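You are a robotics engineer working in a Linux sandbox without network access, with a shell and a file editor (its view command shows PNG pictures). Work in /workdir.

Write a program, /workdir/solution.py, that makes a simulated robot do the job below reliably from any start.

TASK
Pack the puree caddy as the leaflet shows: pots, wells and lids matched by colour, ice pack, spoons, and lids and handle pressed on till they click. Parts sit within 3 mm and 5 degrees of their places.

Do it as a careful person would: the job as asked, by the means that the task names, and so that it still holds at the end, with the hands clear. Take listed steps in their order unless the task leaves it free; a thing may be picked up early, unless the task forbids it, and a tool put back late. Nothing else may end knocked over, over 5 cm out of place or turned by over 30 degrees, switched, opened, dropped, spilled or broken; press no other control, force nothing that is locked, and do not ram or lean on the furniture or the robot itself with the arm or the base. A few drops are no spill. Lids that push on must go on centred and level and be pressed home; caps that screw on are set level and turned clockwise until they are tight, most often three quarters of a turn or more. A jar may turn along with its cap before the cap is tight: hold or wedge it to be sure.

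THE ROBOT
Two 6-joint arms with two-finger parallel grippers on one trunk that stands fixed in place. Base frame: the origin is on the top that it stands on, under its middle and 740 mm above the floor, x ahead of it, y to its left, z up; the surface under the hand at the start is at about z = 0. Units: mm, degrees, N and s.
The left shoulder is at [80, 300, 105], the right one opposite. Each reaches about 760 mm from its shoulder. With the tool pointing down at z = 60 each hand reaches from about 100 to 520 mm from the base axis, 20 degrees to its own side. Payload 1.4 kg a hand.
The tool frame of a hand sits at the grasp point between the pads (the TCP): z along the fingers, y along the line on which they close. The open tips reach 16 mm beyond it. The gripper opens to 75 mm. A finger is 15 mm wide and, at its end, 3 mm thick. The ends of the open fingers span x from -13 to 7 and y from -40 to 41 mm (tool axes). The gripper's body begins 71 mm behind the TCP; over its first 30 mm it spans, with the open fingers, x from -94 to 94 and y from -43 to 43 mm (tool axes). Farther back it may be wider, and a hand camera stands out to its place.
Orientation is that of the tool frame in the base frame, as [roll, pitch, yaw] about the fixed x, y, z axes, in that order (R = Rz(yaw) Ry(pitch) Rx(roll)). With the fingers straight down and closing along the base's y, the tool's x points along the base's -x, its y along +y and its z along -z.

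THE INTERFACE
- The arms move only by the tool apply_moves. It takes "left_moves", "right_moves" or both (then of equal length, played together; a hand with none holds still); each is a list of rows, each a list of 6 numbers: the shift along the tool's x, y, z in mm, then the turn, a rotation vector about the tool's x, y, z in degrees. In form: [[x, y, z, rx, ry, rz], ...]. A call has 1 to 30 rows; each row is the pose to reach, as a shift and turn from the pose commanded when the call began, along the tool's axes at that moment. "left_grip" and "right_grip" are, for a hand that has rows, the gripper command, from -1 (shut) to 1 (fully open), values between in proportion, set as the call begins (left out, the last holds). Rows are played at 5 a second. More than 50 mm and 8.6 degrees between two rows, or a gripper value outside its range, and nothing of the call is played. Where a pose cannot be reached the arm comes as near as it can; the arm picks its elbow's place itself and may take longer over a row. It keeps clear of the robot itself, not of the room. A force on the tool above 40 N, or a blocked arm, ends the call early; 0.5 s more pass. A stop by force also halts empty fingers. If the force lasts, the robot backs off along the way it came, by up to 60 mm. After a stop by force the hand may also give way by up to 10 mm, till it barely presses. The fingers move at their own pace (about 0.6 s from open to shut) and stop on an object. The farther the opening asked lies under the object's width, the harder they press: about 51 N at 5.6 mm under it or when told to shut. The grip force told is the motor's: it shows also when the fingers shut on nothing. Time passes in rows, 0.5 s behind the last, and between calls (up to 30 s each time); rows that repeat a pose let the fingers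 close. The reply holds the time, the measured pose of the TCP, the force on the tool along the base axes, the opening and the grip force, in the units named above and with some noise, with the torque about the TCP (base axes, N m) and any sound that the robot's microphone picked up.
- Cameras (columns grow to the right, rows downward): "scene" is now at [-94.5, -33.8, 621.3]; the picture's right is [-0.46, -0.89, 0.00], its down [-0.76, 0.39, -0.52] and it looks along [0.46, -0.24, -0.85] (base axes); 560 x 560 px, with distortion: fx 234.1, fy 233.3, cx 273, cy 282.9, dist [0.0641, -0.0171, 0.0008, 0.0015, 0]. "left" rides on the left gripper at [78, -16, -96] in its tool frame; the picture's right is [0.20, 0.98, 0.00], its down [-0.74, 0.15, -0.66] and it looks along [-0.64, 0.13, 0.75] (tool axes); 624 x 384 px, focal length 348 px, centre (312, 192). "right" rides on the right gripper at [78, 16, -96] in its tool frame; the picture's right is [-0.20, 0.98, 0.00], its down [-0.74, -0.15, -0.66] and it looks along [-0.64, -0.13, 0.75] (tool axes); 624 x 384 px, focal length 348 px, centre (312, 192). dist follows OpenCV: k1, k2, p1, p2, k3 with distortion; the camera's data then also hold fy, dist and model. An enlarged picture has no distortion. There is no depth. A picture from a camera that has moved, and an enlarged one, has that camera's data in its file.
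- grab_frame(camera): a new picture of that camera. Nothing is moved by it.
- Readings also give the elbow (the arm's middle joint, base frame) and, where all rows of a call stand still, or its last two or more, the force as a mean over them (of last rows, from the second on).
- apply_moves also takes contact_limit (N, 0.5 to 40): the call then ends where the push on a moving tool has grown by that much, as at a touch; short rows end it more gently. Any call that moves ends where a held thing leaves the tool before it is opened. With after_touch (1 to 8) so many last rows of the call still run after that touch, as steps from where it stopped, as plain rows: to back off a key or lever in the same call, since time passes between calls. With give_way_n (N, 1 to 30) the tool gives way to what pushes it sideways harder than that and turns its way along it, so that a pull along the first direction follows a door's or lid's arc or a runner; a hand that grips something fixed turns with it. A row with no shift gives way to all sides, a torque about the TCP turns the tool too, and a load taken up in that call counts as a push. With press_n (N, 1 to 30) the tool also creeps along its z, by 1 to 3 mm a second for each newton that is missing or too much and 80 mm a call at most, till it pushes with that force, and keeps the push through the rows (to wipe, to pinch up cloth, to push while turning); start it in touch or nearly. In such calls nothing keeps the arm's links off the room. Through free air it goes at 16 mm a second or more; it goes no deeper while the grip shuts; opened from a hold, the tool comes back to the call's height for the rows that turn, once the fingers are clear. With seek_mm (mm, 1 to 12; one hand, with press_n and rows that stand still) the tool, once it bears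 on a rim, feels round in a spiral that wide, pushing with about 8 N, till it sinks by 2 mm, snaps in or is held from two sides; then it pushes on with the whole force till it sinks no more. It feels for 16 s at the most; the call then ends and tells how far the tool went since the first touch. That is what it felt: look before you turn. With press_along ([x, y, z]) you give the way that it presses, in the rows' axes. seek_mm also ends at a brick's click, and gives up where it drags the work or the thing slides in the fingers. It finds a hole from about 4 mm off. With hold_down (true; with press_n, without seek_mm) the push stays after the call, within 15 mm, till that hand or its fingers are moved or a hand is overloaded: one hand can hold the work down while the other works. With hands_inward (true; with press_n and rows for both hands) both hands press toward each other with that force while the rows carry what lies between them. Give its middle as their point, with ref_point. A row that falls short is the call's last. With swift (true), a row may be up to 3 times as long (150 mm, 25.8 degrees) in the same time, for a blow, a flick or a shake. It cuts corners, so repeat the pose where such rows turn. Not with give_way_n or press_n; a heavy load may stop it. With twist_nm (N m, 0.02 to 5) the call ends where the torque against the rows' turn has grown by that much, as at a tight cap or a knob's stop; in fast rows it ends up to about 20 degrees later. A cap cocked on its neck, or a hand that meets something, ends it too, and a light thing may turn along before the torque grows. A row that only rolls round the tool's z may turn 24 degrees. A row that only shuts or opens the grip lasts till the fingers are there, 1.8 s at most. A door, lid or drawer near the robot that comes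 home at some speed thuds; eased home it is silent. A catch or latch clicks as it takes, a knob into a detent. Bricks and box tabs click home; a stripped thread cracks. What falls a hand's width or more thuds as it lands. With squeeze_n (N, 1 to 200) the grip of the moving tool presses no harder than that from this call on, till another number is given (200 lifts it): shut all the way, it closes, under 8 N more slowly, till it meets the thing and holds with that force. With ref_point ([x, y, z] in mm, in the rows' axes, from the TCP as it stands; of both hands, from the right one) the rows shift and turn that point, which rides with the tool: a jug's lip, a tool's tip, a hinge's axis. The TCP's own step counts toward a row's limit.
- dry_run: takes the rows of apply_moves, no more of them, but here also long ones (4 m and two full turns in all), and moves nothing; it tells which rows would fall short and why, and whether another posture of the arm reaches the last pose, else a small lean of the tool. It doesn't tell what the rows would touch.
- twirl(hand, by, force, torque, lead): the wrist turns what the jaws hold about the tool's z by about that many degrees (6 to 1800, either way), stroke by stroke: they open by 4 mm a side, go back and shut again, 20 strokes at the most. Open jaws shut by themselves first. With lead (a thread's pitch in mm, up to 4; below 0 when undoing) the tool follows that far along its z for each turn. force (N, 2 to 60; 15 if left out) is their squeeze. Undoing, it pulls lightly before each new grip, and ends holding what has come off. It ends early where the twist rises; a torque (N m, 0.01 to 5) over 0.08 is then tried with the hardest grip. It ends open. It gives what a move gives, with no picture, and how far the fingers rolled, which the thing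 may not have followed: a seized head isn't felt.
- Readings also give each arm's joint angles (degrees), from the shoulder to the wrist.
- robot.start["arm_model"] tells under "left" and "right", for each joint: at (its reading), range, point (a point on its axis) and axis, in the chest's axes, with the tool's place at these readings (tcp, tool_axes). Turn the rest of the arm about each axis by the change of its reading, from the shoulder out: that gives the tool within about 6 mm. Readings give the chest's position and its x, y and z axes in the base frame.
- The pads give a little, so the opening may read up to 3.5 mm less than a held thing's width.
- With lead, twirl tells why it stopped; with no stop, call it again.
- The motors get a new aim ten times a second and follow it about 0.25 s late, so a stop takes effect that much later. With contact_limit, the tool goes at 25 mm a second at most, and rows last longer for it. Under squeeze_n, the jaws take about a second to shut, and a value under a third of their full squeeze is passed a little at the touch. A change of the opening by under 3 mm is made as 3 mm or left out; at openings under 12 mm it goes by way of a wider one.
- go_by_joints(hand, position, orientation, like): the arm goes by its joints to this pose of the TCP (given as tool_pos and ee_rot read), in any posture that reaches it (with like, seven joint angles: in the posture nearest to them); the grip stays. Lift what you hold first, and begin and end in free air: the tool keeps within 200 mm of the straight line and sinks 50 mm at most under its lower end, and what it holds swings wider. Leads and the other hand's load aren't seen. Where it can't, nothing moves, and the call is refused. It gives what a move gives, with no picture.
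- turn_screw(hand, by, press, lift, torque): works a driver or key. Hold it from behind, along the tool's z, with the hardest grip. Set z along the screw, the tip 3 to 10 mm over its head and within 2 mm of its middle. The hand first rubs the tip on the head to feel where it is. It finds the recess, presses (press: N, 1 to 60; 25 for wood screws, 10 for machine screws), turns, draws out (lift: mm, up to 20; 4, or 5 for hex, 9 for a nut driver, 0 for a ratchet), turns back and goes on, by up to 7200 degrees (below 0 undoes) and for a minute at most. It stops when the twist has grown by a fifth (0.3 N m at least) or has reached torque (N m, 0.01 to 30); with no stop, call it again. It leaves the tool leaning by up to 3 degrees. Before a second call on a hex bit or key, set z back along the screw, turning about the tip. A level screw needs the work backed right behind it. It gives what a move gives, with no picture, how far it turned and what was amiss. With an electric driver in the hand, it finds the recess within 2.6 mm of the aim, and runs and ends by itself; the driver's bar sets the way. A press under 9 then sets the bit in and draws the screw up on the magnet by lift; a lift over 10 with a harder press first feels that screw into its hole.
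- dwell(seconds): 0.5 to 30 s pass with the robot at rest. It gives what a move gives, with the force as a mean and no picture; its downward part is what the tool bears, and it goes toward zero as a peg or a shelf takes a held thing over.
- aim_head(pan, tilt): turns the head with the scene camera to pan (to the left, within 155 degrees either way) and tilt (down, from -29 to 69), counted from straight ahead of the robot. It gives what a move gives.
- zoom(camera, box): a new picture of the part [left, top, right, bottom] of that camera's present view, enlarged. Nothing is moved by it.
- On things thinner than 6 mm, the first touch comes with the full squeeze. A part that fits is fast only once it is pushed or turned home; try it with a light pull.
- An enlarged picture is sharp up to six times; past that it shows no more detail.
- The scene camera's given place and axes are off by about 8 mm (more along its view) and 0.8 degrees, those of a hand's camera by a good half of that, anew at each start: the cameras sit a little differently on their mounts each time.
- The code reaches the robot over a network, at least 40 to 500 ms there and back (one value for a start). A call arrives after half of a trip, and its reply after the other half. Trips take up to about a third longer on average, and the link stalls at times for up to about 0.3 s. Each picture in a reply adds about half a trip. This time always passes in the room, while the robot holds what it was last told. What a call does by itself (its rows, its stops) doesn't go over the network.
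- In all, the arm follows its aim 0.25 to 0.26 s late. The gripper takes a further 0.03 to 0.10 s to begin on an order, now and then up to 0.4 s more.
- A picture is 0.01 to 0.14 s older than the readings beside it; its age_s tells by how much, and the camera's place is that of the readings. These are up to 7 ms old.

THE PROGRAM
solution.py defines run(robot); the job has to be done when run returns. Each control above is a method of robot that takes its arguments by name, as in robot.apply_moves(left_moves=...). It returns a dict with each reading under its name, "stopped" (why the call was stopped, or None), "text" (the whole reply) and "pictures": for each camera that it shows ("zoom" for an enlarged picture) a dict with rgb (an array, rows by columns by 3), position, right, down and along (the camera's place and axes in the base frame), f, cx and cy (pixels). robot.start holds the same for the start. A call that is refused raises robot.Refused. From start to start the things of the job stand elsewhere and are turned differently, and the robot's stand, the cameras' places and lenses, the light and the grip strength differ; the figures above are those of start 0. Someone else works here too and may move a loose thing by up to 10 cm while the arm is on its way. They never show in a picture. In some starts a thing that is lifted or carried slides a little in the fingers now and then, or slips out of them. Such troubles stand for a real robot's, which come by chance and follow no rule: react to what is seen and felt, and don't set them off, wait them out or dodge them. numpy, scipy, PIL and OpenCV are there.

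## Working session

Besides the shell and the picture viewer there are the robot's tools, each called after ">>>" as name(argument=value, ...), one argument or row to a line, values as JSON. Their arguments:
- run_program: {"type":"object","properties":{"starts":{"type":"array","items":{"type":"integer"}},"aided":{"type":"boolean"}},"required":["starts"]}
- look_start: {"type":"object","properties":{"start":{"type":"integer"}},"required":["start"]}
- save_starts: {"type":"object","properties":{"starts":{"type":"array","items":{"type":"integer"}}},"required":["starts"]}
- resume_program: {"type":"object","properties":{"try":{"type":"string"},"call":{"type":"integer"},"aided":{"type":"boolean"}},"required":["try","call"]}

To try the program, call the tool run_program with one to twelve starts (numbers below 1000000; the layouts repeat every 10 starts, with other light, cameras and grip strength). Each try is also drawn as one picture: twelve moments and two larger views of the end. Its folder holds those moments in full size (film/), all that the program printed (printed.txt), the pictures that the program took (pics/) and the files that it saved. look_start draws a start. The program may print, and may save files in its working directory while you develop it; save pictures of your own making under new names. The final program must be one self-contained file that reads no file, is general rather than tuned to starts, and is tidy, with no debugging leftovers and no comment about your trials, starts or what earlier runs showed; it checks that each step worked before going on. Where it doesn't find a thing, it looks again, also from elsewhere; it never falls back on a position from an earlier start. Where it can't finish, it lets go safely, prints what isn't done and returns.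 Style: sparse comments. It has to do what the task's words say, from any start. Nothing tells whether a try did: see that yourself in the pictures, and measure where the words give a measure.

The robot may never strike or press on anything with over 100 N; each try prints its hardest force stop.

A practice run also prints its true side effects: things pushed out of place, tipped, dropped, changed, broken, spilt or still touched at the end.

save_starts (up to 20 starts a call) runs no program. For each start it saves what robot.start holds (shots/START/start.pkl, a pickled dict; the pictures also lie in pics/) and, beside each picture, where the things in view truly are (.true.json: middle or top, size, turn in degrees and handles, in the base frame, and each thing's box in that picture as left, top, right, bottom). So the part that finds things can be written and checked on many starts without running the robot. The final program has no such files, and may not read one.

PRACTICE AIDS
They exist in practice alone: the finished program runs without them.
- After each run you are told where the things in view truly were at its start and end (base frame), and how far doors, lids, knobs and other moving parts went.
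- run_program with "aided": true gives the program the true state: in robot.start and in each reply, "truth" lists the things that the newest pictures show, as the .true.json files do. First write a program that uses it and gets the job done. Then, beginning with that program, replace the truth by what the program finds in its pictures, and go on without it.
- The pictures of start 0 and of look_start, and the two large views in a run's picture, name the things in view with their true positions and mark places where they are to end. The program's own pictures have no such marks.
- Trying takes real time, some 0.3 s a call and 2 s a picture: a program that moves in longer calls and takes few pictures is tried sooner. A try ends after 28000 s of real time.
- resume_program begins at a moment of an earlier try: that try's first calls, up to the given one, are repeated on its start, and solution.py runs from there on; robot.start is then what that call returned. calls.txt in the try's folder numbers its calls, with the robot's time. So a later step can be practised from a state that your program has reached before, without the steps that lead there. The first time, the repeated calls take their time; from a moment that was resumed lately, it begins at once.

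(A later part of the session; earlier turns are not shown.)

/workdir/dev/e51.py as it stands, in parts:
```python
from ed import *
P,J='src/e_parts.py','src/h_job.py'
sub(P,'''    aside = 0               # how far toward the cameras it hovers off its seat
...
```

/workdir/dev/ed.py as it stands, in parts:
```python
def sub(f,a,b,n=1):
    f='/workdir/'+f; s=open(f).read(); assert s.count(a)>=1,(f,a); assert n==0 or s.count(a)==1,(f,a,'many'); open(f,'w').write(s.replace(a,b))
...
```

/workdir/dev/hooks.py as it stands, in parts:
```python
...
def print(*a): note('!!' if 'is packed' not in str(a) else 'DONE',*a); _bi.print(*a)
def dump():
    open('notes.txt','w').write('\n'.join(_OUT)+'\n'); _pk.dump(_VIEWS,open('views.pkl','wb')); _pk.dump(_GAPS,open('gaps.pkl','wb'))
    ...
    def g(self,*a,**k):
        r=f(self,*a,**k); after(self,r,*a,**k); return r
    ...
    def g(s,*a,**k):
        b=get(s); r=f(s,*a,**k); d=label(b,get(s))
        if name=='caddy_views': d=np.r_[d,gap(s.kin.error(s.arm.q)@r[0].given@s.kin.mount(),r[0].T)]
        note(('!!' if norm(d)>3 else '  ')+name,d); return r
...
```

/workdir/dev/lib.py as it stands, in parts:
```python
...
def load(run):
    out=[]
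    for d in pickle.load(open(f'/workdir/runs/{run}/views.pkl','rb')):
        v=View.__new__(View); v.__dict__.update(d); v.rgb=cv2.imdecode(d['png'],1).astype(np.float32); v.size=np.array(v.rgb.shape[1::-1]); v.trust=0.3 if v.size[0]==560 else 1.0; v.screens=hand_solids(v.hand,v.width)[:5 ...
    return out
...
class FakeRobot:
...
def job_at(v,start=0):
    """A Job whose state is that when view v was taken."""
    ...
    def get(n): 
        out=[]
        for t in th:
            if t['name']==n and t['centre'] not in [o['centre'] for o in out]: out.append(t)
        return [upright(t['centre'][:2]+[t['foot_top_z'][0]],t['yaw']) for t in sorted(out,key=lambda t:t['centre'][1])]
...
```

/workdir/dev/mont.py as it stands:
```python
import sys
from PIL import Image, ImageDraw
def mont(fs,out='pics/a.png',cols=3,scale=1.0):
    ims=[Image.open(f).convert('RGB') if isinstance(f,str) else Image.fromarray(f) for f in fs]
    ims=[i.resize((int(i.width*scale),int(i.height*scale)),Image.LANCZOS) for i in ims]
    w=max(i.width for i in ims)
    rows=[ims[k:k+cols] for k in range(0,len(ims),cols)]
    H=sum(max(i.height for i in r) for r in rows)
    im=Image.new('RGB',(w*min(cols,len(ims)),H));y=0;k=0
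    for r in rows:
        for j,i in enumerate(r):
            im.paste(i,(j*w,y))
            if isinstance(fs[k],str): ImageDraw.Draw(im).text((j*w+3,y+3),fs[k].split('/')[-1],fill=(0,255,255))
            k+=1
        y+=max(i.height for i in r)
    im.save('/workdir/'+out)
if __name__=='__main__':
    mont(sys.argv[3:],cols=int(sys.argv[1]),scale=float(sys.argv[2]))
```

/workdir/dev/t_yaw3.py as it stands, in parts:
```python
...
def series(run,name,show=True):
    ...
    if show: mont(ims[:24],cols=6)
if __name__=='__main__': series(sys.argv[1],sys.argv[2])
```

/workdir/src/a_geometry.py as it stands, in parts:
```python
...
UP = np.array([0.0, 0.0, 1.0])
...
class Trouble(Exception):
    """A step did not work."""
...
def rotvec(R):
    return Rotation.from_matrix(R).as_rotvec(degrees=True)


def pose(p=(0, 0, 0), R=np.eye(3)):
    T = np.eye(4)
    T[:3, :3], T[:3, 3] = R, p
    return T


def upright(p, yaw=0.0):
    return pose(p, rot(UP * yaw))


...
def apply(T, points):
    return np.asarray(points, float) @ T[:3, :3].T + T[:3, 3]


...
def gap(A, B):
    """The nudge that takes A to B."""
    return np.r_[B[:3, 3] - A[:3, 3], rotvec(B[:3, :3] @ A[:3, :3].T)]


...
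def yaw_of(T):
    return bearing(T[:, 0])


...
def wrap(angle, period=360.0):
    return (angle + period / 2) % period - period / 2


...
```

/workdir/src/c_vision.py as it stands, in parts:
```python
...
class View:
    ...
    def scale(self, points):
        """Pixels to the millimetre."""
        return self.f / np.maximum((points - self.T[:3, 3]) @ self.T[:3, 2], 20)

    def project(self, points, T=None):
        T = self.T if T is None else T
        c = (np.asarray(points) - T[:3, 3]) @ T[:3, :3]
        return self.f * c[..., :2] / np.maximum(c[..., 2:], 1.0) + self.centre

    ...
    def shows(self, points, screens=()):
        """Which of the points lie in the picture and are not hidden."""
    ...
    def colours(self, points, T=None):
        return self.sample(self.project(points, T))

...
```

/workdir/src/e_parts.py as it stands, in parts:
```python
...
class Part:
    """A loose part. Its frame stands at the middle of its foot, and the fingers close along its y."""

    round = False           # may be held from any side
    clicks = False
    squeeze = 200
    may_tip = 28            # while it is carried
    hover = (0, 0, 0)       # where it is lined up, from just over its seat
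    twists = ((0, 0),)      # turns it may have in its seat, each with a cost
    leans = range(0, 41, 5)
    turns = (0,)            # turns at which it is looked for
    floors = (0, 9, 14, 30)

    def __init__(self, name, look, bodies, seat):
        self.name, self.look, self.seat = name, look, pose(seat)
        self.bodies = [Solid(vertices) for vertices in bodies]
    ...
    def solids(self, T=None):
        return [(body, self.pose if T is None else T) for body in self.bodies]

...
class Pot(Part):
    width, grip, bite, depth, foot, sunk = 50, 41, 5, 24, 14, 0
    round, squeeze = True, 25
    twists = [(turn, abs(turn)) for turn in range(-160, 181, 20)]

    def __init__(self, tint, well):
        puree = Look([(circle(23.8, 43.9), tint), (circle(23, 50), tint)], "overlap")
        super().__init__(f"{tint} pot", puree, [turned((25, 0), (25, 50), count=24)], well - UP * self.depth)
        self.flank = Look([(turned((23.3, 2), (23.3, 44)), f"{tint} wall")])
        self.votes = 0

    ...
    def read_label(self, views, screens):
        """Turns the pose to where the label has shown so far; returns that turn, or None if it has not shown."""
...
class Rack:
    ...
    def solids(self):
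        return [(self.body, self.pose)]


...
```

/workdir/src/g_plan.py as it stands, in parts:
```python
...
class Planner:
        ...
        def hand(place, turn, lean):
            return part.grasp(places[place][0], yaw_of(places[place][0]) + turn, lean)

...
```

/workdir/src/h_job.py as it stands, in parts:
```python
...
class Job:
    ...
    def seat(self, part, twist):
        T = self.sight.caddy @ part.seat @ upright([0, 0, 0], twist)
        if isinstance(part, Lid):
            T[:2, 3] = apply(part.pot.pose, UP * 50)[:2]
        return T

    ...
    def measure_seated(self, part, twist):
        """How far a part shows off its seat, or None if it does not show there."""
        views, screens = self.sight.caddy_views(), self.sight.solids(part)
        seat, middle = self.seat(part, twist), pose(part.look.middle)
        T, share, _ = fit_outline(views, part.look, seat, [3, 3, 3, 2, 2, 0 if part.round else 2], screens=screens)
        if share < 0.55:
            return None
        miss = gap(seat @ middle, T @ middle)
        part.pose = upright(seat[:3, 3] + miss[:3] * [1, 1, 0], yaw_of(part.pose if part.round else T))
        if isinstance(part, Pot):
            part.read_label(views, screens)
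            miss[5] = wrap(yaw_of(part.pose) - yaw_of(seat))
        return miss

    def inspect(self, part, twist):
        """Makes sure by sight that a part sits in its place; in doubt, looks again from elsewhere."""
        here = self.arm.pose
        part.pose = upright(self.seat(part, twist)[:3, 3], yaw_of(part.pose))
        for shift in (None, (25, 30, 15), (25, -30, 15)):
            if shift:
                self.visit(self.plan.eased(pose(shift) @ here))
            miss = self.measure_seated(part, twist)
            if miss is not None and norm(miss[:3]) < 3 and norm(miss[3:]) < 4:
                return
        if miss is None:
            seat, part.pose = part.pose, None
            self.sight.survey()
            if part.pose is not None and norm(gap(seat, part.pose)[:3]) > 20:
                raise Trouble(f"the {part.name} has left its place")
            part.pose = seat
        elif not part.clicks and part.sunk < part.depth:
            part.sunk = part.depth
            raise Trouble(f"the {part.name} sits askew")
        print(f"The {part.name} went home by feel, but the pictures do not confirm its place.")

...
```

```bash
cd /workdir/dev && python3 - <<'E'
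from t_yaw3 import *
for r,n in (('044_start600','banana pot'),('044_start603','carrot pot'),('044_start607','plum pot'),('037_start301','pea pot')):
    print('##',r,n); series(r,n,False)
E
```

```text
## 044_start600 banana pot
97 check_round banana pot H 271  yaw -51.4 rel 39.1 edge 7.5 ends 0.07 best 2  endsmax 0.07 at 2
98 check_round banana pot S 271  yaw -51.4 rel 39.1 edge 8.8 ends 0.34 best 1  endsmax 0.34 at 1
99 pick banana pot H 276  yaw -51.4 rel 39.1 edge 8.3 ends 0.13 best 14  endsmax 0.13 at 15
100 pick banana pot H 282 carried yaw -51.3 rel 39.2 edge 9.1 ends 0.19 best 4  endsmax 0.20 at 5
101 pick banana pot S 282 carried yaw -51.3 rel 39.2 edge 5.2 ends 0.49 best -2  endsmax 0.49 at -2
102 caddy_views banana pot H 287 carried yaw -90.9 rel -0.4 edge 9.1 ends 0.17 best -1  endsmax 0.17 at -1
103 track_caddy banana pot S 287 carried yaw -90.9 rel -0.4 edge 7.3 ends 0.48 best 1  endsmax 0.48 at 1
## 044_start603 carrot pot
34 check_round carrot pot H 79  yaw -110.7 rel -22.0 edge 6.2 ends 0.46 best 2  endsmax 0.46 at 2
35 check_round carrot pot S 79  yaw -110.7 rel -22.0 edge 4.7 ends 0.04 best -29  endsmax 0.06 at -43
36 pick carrot pot H 92  yaw -110.7 rel -22.0 edge 5.7 ends 0.49 best 1  endsmax 0.49 at 1
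37 pick carrot pot H 98 carried yaw -110.6 rel -21.9 edge 6.0 ends 0.49 best 2  endsmax 0.49 at 1
38 pick carrot pot S 98 carried yaw -110.6 rel -21.9 edge 1.9 ends 0.16 best 38  endsmax 0.16 at 39
39 caddy_views carrot pot H 106 carried yaw -89.3 rel -0.6 edge 5.4 ends 0.48 best -4  endsmax 0.49 at -5
40 track_caddy carrot pot S 106 carried yaw -89.3 rel -0.6 edge 4.7 ends 0.37 best 44  endsmax 0.37 at 45
## 044_start607 plum pot
39 caddy_views carrot pot H 76  yaw -76.2 rel 20.0 edge 4.9 ends 0.48 best 0  endsmax 0.48 at 0
41 caddy_views carrot pot H 92  yaw -76.2 rel 20.0 edge 4.9 ends 0.47 best 1  endsmax 0.47 at 0
52 check_round plum pot H 137  yaw -76.2 rel 20.0 edge 6.8 ends 0.49 best -1  endsmax 0.49 at -1
53 check_round plum pot S 137  yaw -76.2 rel 20.0 edge 9.5 ends 0.57 best 0  endsmax 0.57 at 0
54 pick plum pot H 142  yaw -75.2 rel 21.0 edge 7.4 ends 0.48 best 0  endsmax 0.49 at -1
55 pick plum pot H 146 carried yaw -75.4 rel 20.8 edge 8.2 ends 0.47 best -1  endsmax 0.47 at -2
56 pick plum pot S 146 carried yaw -75.4 rel 20.8 edge 8.0 ends 0.35 best 14  endsmax 0.35 at 14
57 caddy_views plum pot H 149 carried yaw -95.9 rel 0.3 edge 8.4 ends 0.41 best 0  endsmax 0.41 at 0
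58 track_caddy plum pot S 149 carried yaw -95.9 rel 0.3 edge 7.5 ends 0.30 best 15  endsmax 0.30 at 15
## 037_start301 pea pot
40 track_caddy carrot pot S 111  yaw -91.9 rel 3.0 edge 4.7 ends 0.47 best 0  endsmax 0.47 at 0
42 track_caddy carrot pot S 135  yaw -91.9 rel 3.0 edge 4.7 ends 0.47 best 0  endsmax 0.47 at 0
43 check_round pea pot H 142  yaw -91.9 rel 3.0 edge 8.9 ends 0.47 best 1  endsmax 0.47 at 0
44 check_round pea pot S 142  yaw -91.9 rel 3.0 edge 5.5 ends 0.41 best 0  endsmax 0.41 at 1
45 check_round pea pot H 147  yaw -91.9 rel 3.0 edge 8.8 ends 0.48 best 0  endsmax 0.48 at 0
46 check_round pea pot S 147  yaw -91.9 rel 3.0 edge 5.1 ends 0.40 best 0  endsmax 0.40 at 0
47 pick pea pot H 159  yaw -91.9 rel 3.0 edge 7.9 ends 0.40 best 3  endsmax 0.41 at 2
48 pick pea pot H 167 carried yaw -91.8 rel 3.1 edge 6.9 ends 0.42 best 1  endsmax 0.42 at 1
50 caddy_views pea pot H 177 carried yaw -95.0 rel -0.1 edge 9.3 ends 0.20 best 6  endsmax 0.20 at 6
51 track_caddy pea pot S 177 carried yaw -95.0 rel -0.1 edge 7.5 ends 0.49 best 8  endsmax 0.49 at 9
```

```bash
cd /workdir/dev && cat > t_yaw4.py <<'E'
from lib import *
def strip(v,T,screens):
    angles=np.radians(np.arange(-120,120.0,0.5)-90); out=np.c_[np.cos(angles),np.sin(angles),0*angles]
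    h=np.arange(48,14,-0.25)
    P=apply(T,25*out+UP*h[:,None,None])
    c=np.nan_to_num(v.colours(P))*1.3
    sh=v.shows(P.reshape(-1,3),screens).reshape(P.shape[:2])
    c[~sh]=c[~sh]*0.6+[0,0,70]
    im=np.clip(c,0,255).astype(np.uint8)
    for a in (-49,49): im[:20,int((a+120)*2)]=(0,255,255); im[-30:,int((a+120)*2)]=(0,255,255)
    return im
if __name__=='__main__':
    ims=[]
    for run,name,ks in (('044_start607','plum pot',(53,55,56,57,58,59,60)),('044_start603','carrot pot',(37,38,39,40,41,42)),('044_start600','banana pot',(99,100,101,102,103,104,105)),('044_start605','banana pot',(64,65,66,67,68,69))):
        vs=load(run); st=int(run.split('start')[1])
        for i in ks:
            v=vs[i]; j=job_at(v,st); p=j.P[name]; T=v.hand@v.held if v.carried==name else p.pose
            im=strip(v,T,j.sight.solids(p)); cv2.putText(im,'%d %d %s'%(st,i,'S' if v.size[0]==560 else 'H'),(2,14),0,0.5,(255,0,0),1); ims.append(im)
    mont(ims,cols=3)
E
python3 t_yaw4.py
```

```text
(no output)
```

View /workdir/pics/a.png

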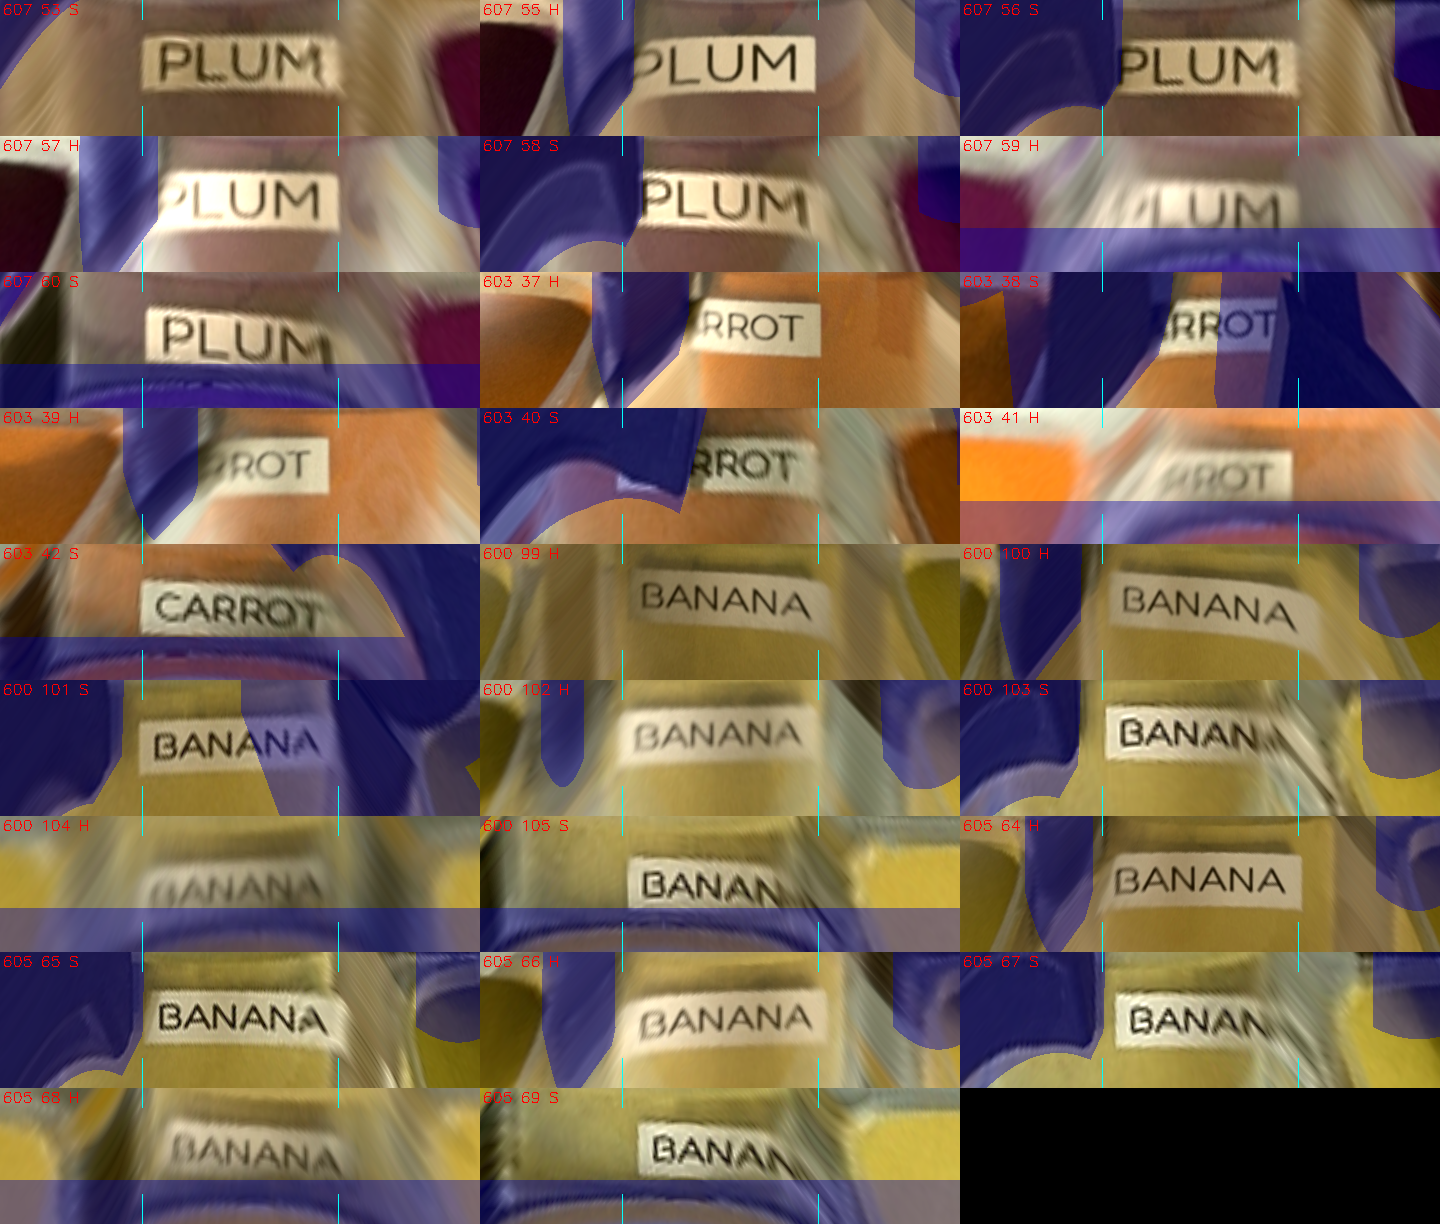

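```bash
cd /workdir/dev && ls ../runs | cut -c1-3 | sort | uniq -c | tail -12 | tr '\n' ' '; cat > t_yaw5.py <<'E'
from lib import *
# cache the unwrapped strips of every label reading
out=[]
for d in sorted(glob.glob('/workdir/runs/03[5-9]_*')+glob.glob('/workdir/runs/04[1-4]_*')):
    run=d.split('/')[-1]
    try: vs=load(run)
    except Exception as e: continue
    st=int(run.split('start')[1].split('_')[0])
    for name in ('carrot pot','pea pot','plum pot','banana pot'):
        seq=[]
        for i,v in enumerate(vs):
            if v.part!=name or v.poses.get(name) is None or v.tag not in('check_round','pick','caddy_views','track_caddy'): continue
            j=job_at(v,st); p=j.P[name]
            # the pose as measured from this view is the one recorded with the next group of views
            T=v.hand@v.held if v.carried==name else p.pose
            nxt=[w for w in vs[i+1:i+4] if w.t>v.t+0.01 or w.tag!=v.tag and not(v.tag=='caddy_views' and w.tag=='track_caddy')]
            state='carried' if v.carried==name else 'seated' if v.tag in('caddy_views','track_caddy') else 'loose'
            if state=='carried':
                later=[w for w in vs[i+1:] if w.held is not None and not np.allclose(w.held,v.held) and w.part==name]
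                if later and norm(gap(later[0].held,v.held))<12:
                    H=later[0].held; dz=rotvec((inv(v.held)@H)[:3,:3])[2]; T=v.hand@H@upright([0,0,0],-dz)
            if state=='seated':
                later=[w for w in vs[i+1:] if w.part!=name]
                if later and later[0].poses[name] is not None and norm(gap(later[0].poses[name],T)[:3])<4: T=upright(later[0].poses[name][:3,3],yaw_of(T))
            screens=j.sight.solids(p)[1 if state=='seated' else 0:]
            angles=np.radians(np.arange(360.0)-90); o=np.c_[np.cos(angles),np.sin(angles),0*angles]
            heights=np.arange(21,44,0.5)
            sights=apply(inv(T),v.T[:3,3])[:2]-25*o[:,:2]
            facing=(o[:,:2]*sights).sum(1)/norm(sights,axis=1)
            shown=np.array([v.shows(apply(T,25*o+UP*z),screens) for z in (20,27,40)])
            c=np.nan_to_num(v.colours(apply(T,25*o+UP*heights[:,None,None]))/v.white)
            seq.append(dict(i=i,cam='S' if v.size[0]==560 else 'H',state=state,facing=facing,shown=shown,c=c.astype(np.float32),T=T,hand=v.hand,caddy=v.caddy,t=v.t))
        out.append((run,name,seq))
pickle.dump(out,open('/tmp/labels.pkl','wb')); print(len(out),sum(len(s) for _,_,s in out))
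E
time python3 t_yaw5.py
```

```text
      4 033       5 034       5 035       4 036       8 037      11 038       1 039      10 040       3 041       1 042       1 043      10 044 168 1657
real	0m57.268s
user	0m52.381s
sys	0m4.728s
```

```bash
cd /workdir/dev && cat > t_yaw6.py <<'E'
from lib import *
from scipy.ndimage import minimum_filter1d
data=pickle.load(open('/tmp/labels.pkl','rb'))
def votes(d,mode):
    weight=np.clip((d['facing']-0.25)/0.35,0,1)*d['shown'][0]*d['shown'][2]
    c=d['c'][:38,:,1:].astype(float)
    c=np.log(cv2.morphologyEx(cv2.blur(c,(3,2)),cv2.MORPH_CLOSE,np.ones((7,15)))+0.04)
    label,below=c[14:33].mean(0),c[:6].mean(0)
    steps=np.array([np.roll(x,-3,0)-np.roll(x,3,0) for x in (label,label-below)])
    k=mode.get('k',3)
    sure=np.minimum(np.roll(weight,3),np.roll(weight,-3))
    if k>3: sure=sure*minimum_filter1d((d['shown'][0]*d['shown'][2]).astype(float),2*k+1,mode='wrap')
    begins,stops=(np.clip((sign*steps).min(0).max(1),0,0.5)*sure for sign in (1,-1))
    if 'dark' in mode:
        ok=(label-below).min(1)>-mode['dark']
        begins=begins*np.roll(ok,3); stops=stops*np.roll(ok,-3)
    edge=np.clip((c[8:19]-c[2:13]).max((0,2))-0.16,-0.1,0.1)*weight
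    return np.array([gaussian_filter1d(np.roll(begins,49)+np.roll(stops,-49),1.5,mode='wrap'),np.convolve(np.r_[edge[-49:],edge,edge[:49]],np.ones(99),'valid')])
if __name__=='__main__':
  for mode in ({},{'k':5},{'k':8},{'dark':0.3},{'dark':0.5},{'dark':0.7}):
    print(mode)
    for state in ('loose','carried','seated'):
      for cam in 'HS':
        n=0; bs=[]
        for run,name,seq in data:
            for d in seq:
                if d['state']!=state or d['cam']!=cam: continue
                n+=1; ends,edge=votes(d,mode); b=(edge+10*ends).argmax()
                if edge[b]>=2.5 and ends[b]>=0.15: bs.append(wrap(b))
        bs=np.array(bs); g=bs[abs(bs)<=9]
        print('  ',state,cam,'n',n,'good',len(g),'mean %.1f sd %.1f'%(g.mean(),g.std()),'10-25:',((abs(bs)>9)&(abs(bs)<=25)).sum(),'far',(abs(bs)>25).sum())
E
python3 t_yaw6.py
```

```text
{}
   loose H n 407 good 334 mean 0.5 sd 2.0 10-25: 1 far 9
   loose S n 212 good 130 mean -0.2 sd 1.6 10-25: 0 far 12
   carried H n 360 good 331 mean 0.1 sd 1.6 10-25: 1 far 3
   carried S n 360 good 104 mean 2.5 sd 3.9 10-25: 71 far 37
   seated H n 159 good 127 mean -0.3 sd 1.5 10-25: 0 far 3
   seated S n 159 good 154 mean 0.5 sd 1.2 10-25: 0 far 0
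{'k': 5}
   loose H n 407 good 334 mean 0.5 sd 2.0 10-25: 1 far 9
   loose S n 212 good 128 mean -0.2 sd 1.6 10-25: 0 far 10
   carried H n 360 good 330 mean 0.1 sd 1.6 10-25: 1 far 3
   carried S n 360 good 82 mean 2.0 sd 4.0 10-25: 47 far 37
   seated H n 159 good 127 mean -0.3 sd 1.5 10-25: 0 far 3
   seated S n 159 good 154 mean 0.5 sd 1.2 10-25: 0 far 0
{'k': 8}
   loose H n 407 good 334 mean 0.5 sd 2.0 10-25: 1 far 9
   loose S n 212 good 128 mean -0.2 sd 1.6 10-25: 0 far 8
   carried H n 360 good 327 mean 0.1 sd 1.6 10-25: 1 far 3
   carried S n 360 good 54 mean 0.8 sd 3.0 10-25: 19 far 22
   seated H n 159 good 127 mean -0.3 sd 1.5 10-25: 0 far 3
   seated S n 159 good 154 mean 0.5 sd 1.2 10-25: 0 far 0
{'dark': 0.3}
   loose H n 407 good 334 mean 0.5 sd 2.0 10-25: 1 far 9
   loose S n 212 good 130 mean -0.2 sd 1.6 10-25: 0 far 12
   carried H n 360 good 331 mean 0.1 sd 1.6 10-25: 1 far 3
   carried S n 360 good 103 mean 2.6 sd 3.9 10-25: 72 far 37
   seated H n 159 good 127 mean -0.3 sd 1.5 10-25: 0 far 3
   seated S n 159 good 154 mean 0.5 sd 1.2 10-25: 0 far 0
{'dark': 0.5}
   loose H n 407 good 334 mean 0.5 sd 2.0 10-25: 1 far 9
   loose S n 212 good 130 mean -0.2 sd 1.6 10-25: 0 far 12
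   carried H n 360 good 331 mean 0.1 sd 1.6 10-25: 1 far 3
   carried S n 360 good 103 mean 2.6 sd 3.9 10-25: 72 far 38
   seated H n 159 good 127 mean -0.3 sd 1.5 10-25: 0 far 3
   seated S n 159 good 154 mean 0.5 sd 1.2 10-25: 0 far 0
{'dark': 0.7}
   loose H n 407 good 334 mean 0.5 sd 2.0 10-25: 1 far 9
   loose S n 212 good 130 mean -0.2 sd 1.6 10-25: 0 far 12
   carried H n 360 good 331 mean 0.1 sd 1.6 10-25: 1 far 3
   carried S n 360 good 104 mean 2.6 sd 3.9 10-25: 71 far 37
   seated H n 159 good 127 mean -0.3 sd 1.5 10-25: 0 far 3
   seated S n 159 good 154 mean 0.5 sd 1.2 10-25: 0 far 0
```

```bash
cd /workdir/dev && cat > t_yaw7.py <<'E'
from t_yaw6 import *
def groups(seq):
    g=[]
    for d in seq:
        if g and d['cam']=='S' and g[-1][-1]['cam']=='H' and d['i']==g[-1][-1]['i']+1: g[-1].append(d)
        else: g.append([d])
    return g
def frame_turn(a,b):
    """how much the recorded frame was turned against the pot between two groups"""
    if a['state']=='carried' and b['state']=='carried': return rotvec((inv(inv(a['hand'])@a['T'])@inv(b['hand'])@b['T'])[:3,:3])[2]
    if b['state']=='seated': return 0
    return wrap(yaw_of(b['T'])-yaw_of(a['T']))
res={}
for label,blur,decay,scene,k in (('old',0,0.8,1,3),('k8',0,0.8,1,8),('blur3 k8',3,0.8,1,8),('blur5 k8',5,0.8,1,8),('blur5 noS',5,0.8,0,3),('blur3 noS',3,0.8,0,3),('dec.4 noS',0,0.4,0,3),('dec.5 k8',0,0.5,1,8)):
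    errs=[]
    for run,name,seq in data:
        g=groups(seq)
        if [x[0]['state'] for x in g].count('seated')!=1 or g[-1][0]['state']!='seated' or len(g)<3 or g[-2][0]['state']!='carried': continue
        ends,edge=sum(votes(d,{}) for d in g[-1]); b=(edge+10*ends).argmax()
        if ends[b]<0.15 or abs(wrap(b))>20: continue
        final=wrap(b)+wrap(yaw_of(g[-1][0]['T'])-yaw_of(g[-1][0]['caddy']))
        V=np.zeros((2,360)); est=0; old=0; prev=None
        for x in g[:-1]:
            if prev is not None:
                t=int(round(frame_turn(prev,x[0]))); V=np.roll(V,-t,1); est-=t
            V=decay*(gaussian_filter1d(V,blur,axis=1,mode='wrap') if blur else V)+sum(votes(d,{'k':k}) for d in x if scene or d['cam']=='H' or d['state']!='carried')
            bb=(V[1]+10*V[0]).argmax()
            if V[1][bb]>=2.5 and V[0][bb]>=0.15: est=wrap(bb)
            prev=x[0]
        res.setdefault((run,name),{})[label]=(est,final)
for label in next(iter(res.values())):
    e=np.array([r[label][1]+r['old'][0]-r[label][0] for r in res.values()])
    print('%10s'%label,len(e),'mean %.2f sd %.2f'%(e.mean(),e.std()),'>3:',(abs(e)>3).sum(),'>4:',(abs(e)>4).sum(),'max %.1f'%abs(e).max())
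for key,r in res.items():
    if abs(r['old'][1])>2.5: print(key,'seated reading %.1f'%r['old'][1],{k:int(v[0]) for k,v in r.items()})
E
python3 t_yaw7.py
```

```text
       old 153 mean 0.35 sd 1.11 >3: 2 >4: 2 max 6.3
        k8 153 mean 0.55 sd 1.60 >3: 5 >4: 4 max 12.3
  blur3 k8 153 mean 0.33 sd 1.65 >3: 6 >4: 4 max 10.3
  blur5 k8 153 mean 0.17 sd 1.71 >3: 13 >4: 2 max 5.1
 blur5 noS 153 mean 0.51 sd 1.86 >3: 14 >4: 5 max 7.1
 blur3 noS 153 mean 0.61 sd 1.76 >3: 10 >4: 6 max 10.3
 dec.4 noS 153 mean 0.68 sd 1.74 >3: 12 >4: 7 max 8.1
  dec.5 k8 153 mean 0.47 sd 1.74 >3: 7 >4: 5 max 11.3
('037_start301', 'pea pot') seated reading 5.0 {'old': 1, 'k8': 1, 'blur3 k8': 5, 'blur5 k8': 6, 'blur5 noS': 2, 'blur3 noS': 1, 'dec.4 noS': 1, 'dec.5 k8': 5}
('037_start304', 'carrot pot') seated reading 2.8 {'old': 2, 'k8': 2, 'blur3 k8': 3, 'blur5 k8': 3, 'blur5 noS': 3, 'blur3 noS': 3, 'dec.4 noS': 3, 'dec.5 k8': 3}
('038_start409', 'banana pot') seated reading 2.9 {'old': 3, 'k8': 3, 'blur3 k8': 3, 'blur5 k8': 4, 'blur5 noS': 2, 'blur3 noS': 2, 'dec.4 noS': 2, 'dec.5 k8': 3}
('044_start605', 'banana pot') seated reading 6.3 {'old': 6, 'k8': 0, 'blur3 k8': 2, 'blur5 k8': 9, 'blur5 noS': 6, 'blur3 noS': 2, 'dec.4 noS': 7, 'dec.5 k8': 1}
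```

```bash
cd /workdir/dev && python3 - <<'E'
from t_yaw6 import *
def groups(seq):
    g=[]
    for d in seq:
        if g and d['cam']=='S' and g[-1][-1]['cam']=='H' and d['i']==g[-1][-1]['i']+1: g[-1].append(d)
        else: g.append([d])
    return g
r=[]
for run,name,seq in data:
    for x in groups(seq):
        if x[0]['state']=='seated':
            ends,edge=sum(votes(d,{}) for d in x); b=(edge+10*ends).argmax()
            if edge[b]<2.5 or ends[b]<0.15: print('none',run,name); continue
            f=wrap(b+yaw_of(x[0]['T'])-yaw_of(x[0]['caddy'])); r.append(f)
            if abs(f)>3: print(run,name,round(f,1),ends[b],edge[b])
print(len(r),np.histogram(r,np.arange(-4.5,5))[0])
E
PYTHONPATH=. python3 - <<'E'
from ed import *
sub('h_job',"""            part.read_label(views, screens)
            miss[5]""","""            part.votes = 0
            part.read_label(views, screens[1:])  # the label stands clear of the caddy
            miss[5]""")
E
cat ed.py; grep -n -A3 "part.votes = 0" ../src/h_job.py
```

```text
none 035_start0 carrot pot
none 035_start5 banana pot
none 035_start6 banana pot
none 035_start8 banana pot
none 036_start2 pea pot
036_start2 banana pot -37.0 0.24206985420926336 14.401052977036585
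037_start301 pea pot 5.0 0.5956882389350997 16.149335050109343
044_start605 banana pot 6.3 0.6136307531571341 16.192790385776217
154 [ 0  0  7 19 65 51  7  2  0]
def sub(f,a,b,n=1):
    f='/workdir/'+f; s=open(f).read(); assert s.count(a)>=1,(f,a); assert n==0 or s.count(a)==1,(f,a,'many'); open(f,'w').write(s.replace(a,b))
def between(f,a,b,new):
    f='/workdir/'+f; s=open(f).read(); i=s.index(a); j=s.index(b,i) if b else len(s); open(f,'w').write(s[:i]+new+s[j:])Traceback (most recent call last):
  File "<stdin>", line 2, in <module>
  File "/workdir/dev/ed.py", line 2, in sub
    f='/workdir/'+f; s=open(f).read(); assert s.count(a)>=1,(f,a); assert n==0 or s.count(a)==1,(f,a,'many'); open(f,'w').write(s.replace(a,b))
                       ~~~~^^^
FileNotFoundError: [Errno 2] No such file or directory: '/workdir/h_job'
```

```bash
cd /workdir/dev && PYTHONPATH=. python3 - <<'E'
from ed import *
sub('src/h_job.py',"""            part.read_label(views, screens)
            miss[5]""","""            part.votes = 0
            part.read_label(views, screens[1:])  # the label stands clear of the caddy
            miss[5]""")
E
python3 - <<'E'
from t_yaw6 import *
from t_yaw4 import strip
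ims=[]
for run,name,seq in data:
    if (run,name) in (('035_start0','carrot pot'),('035_start5','banana pot'),('035_start6','banana pot'),('035_start8','banana pot'),('036_start2','pea pot'),('036_start2','banana pot')):
        vs=load(run); print(run,name,[(d['i'],d['state'][0]) for d in seq][-8:], [l for l in open(f'/workdir/runs/{run}/notes.txt') if '== '+name in l][-1].strip())
        for d in [d for d in seq if d['state']=='seated'][-2:]:
            v=vs[d['i']]; T=d['T']; c=v.project(apply(T,[0,0,30])); r=v.scale(T[:3,3])*48
            M=np.array([[120/r,0,120-c[0]*120/r],[0,120/r,120-c[1]*120/r]]); ims.append(cv2.warpAffine(u8(v,1.3),M,(240,240),flags=cv2.INTER_CUBIC))
mont(ims,cols=6)
E
```

```text
035_start0 carrot pot [(73, 'l'), (74, 'l'), (75, 'c'), (76, 'c'), (77, 'c'), (78, 'c'), (79, 's'), (80, 's')] 218 == carrot pot [309.5,67.9,13.8] -19.80 yaw 80 lean 5 twist 0
035_start5 banana pot [(158, 'l'), (159, 'l'), (160, 'c'), (161, 'c'), (162, 'c'), (163, 'c'), (164, 's'), (165, 's')] 587 == banana pot [322.5,64.3,13.1] -0.08 yaw 79 lean 5 twist 0
035_start6 banana pot [(198, 'l'), (199, 'l'), (200, 'c'), (201, 'c'), (202, 'c'), (203, 'c'), (204, 's'), (205, 's')] 682 == banana pot [261.6,75.5,13.4] 120.20 yaw 150 lean 0 twist 0
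035_start8 banana pot [(185, 'l'), (186, 'l'), (187, 'c'), (188, 'c'), (189, 'c'), (190, 'c'), (191, 's'), (192, 's')] 530 == banana pot [351.2,63.,13.7] -19.98 yaw 60 lean 10 twist 0
036_start2 pea pot [(128, 'l'), (129, 'l'), (130, 'c'), (131, 'c'), (132, 'c'), (133, 'c'), (134, 's'), (135, 's')] 365 == pea pot [276.5,-92.2,13.9] -90.76 yaw 59 lean 0 twist 0
036_start2 banana pot [(172, 'l'), (173, 'l'), (174, 'c'), (175, 'c'), (176, 'c'), (177, 'c'), (178, 's'), (179, 's')] 578 == banana pot [232.8,-123.3,29.8] -19.43 yaw 60 lean 0 twist 0
```

View /workdir/pics/a.png

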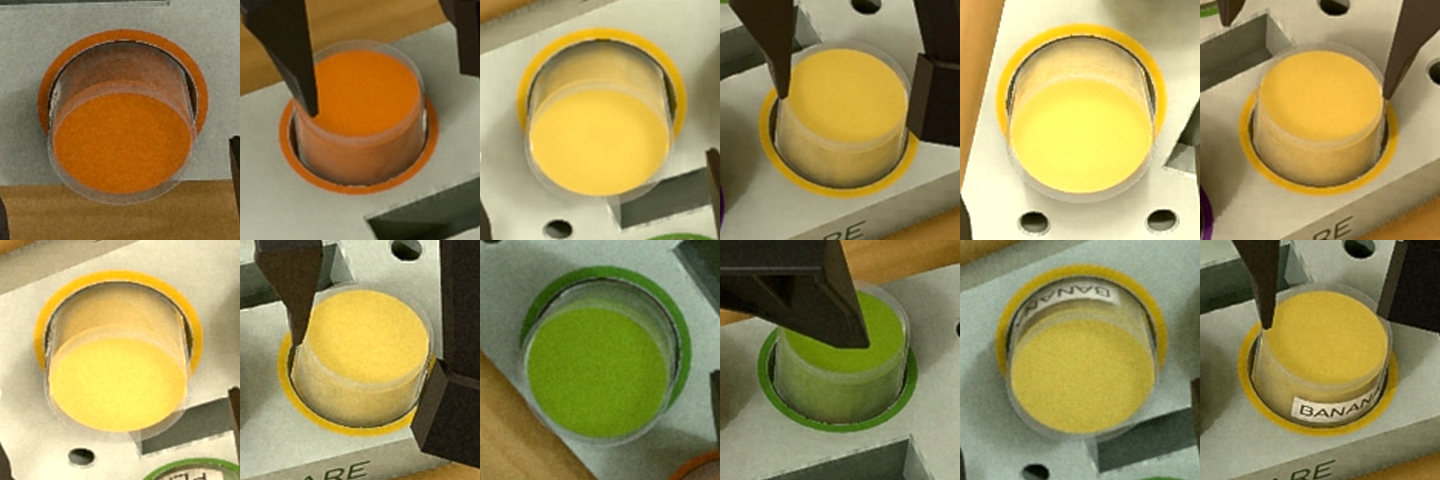

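```bash
cd /workdir/dev && PYTHONPATH=. python3 - <<'E'
from ed import *
sub('src/h_job.py',"""            part.read_label(views, screens[1:])  # the label stands clear of the caddy
            miss[5] = wrap(yaw_of(part.pose) - yaw_of(seat))
""","""            if part.read_label(views, screens[1:]) is None:  # the caddy hides no label, so it faces away
                part.pose = upright(part.pose[:3, 3], yaw_of(self.seat(part, 180)))
            miss[5] = wrap(yaw_of(part.pose) - yaw_of(self.seat(part, 0)))
""")
sub('src/h_job.py',"""        elif not part.clicks and part.sunk < part.depth:
            part.sunk = part.depth
""","""        elif part.retakes and not part.clicks:
            part.sunk, part.retakes = part.depth, part.retakes - 1
""")
sub('src/e_parts.py',"""    squeeze = 200
    may_tip""","""    squeeze = 200
    retakes = 1             # how often it may be taken out again to set it straight
    may_tip""")
sub('src/e_parts.py',"round, squeeze = True, 25","round, squeeze, retakes = True, 25, 3")
E
cat > main_turn.py <<'E'
_errs={'carrot pot':40,'pea pot':7,'plum pot':160,'banana pot':-8}
_pick0=Job.pick
def _pick(j,part):
    e=_errs.pop(part.name,None)
    if e is None: return _pick0(j,part)
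    if abs(e)<10: return _pick0(j,part)+e
    part.twists=[(t,abs(wrap(t-e))) for t,_ in Pot.twists]
    try: return _pick0(j,part)
    finally: del part.twists
Job.pick=_pick
_work_pack=Job.pack
def _only(s,p):
    if isinstance(p,Pot): return _work_pack(s,p)
    raise Trouble('test ends')
Job.pack=_only
E
./build.sh dev/main_turn.py dev/main.py && cat ../src/i_run.py
```

```text
def run(robot):
    job = Job(robot)
    for stage in (job.work, job.stand_clear):
        try:
            stage()
        except Exception as trouble:  # whatever went wrong, the hand is still to be emptied
            print(f"Stopped: {trouble}.")
    left = [part.name for part in job.sight.parts if not part.packed] if job.sight.parts else ["everything"]
    print(f"Not packed: {', '.join(left)}." if left else "The caddy is packed.")
```

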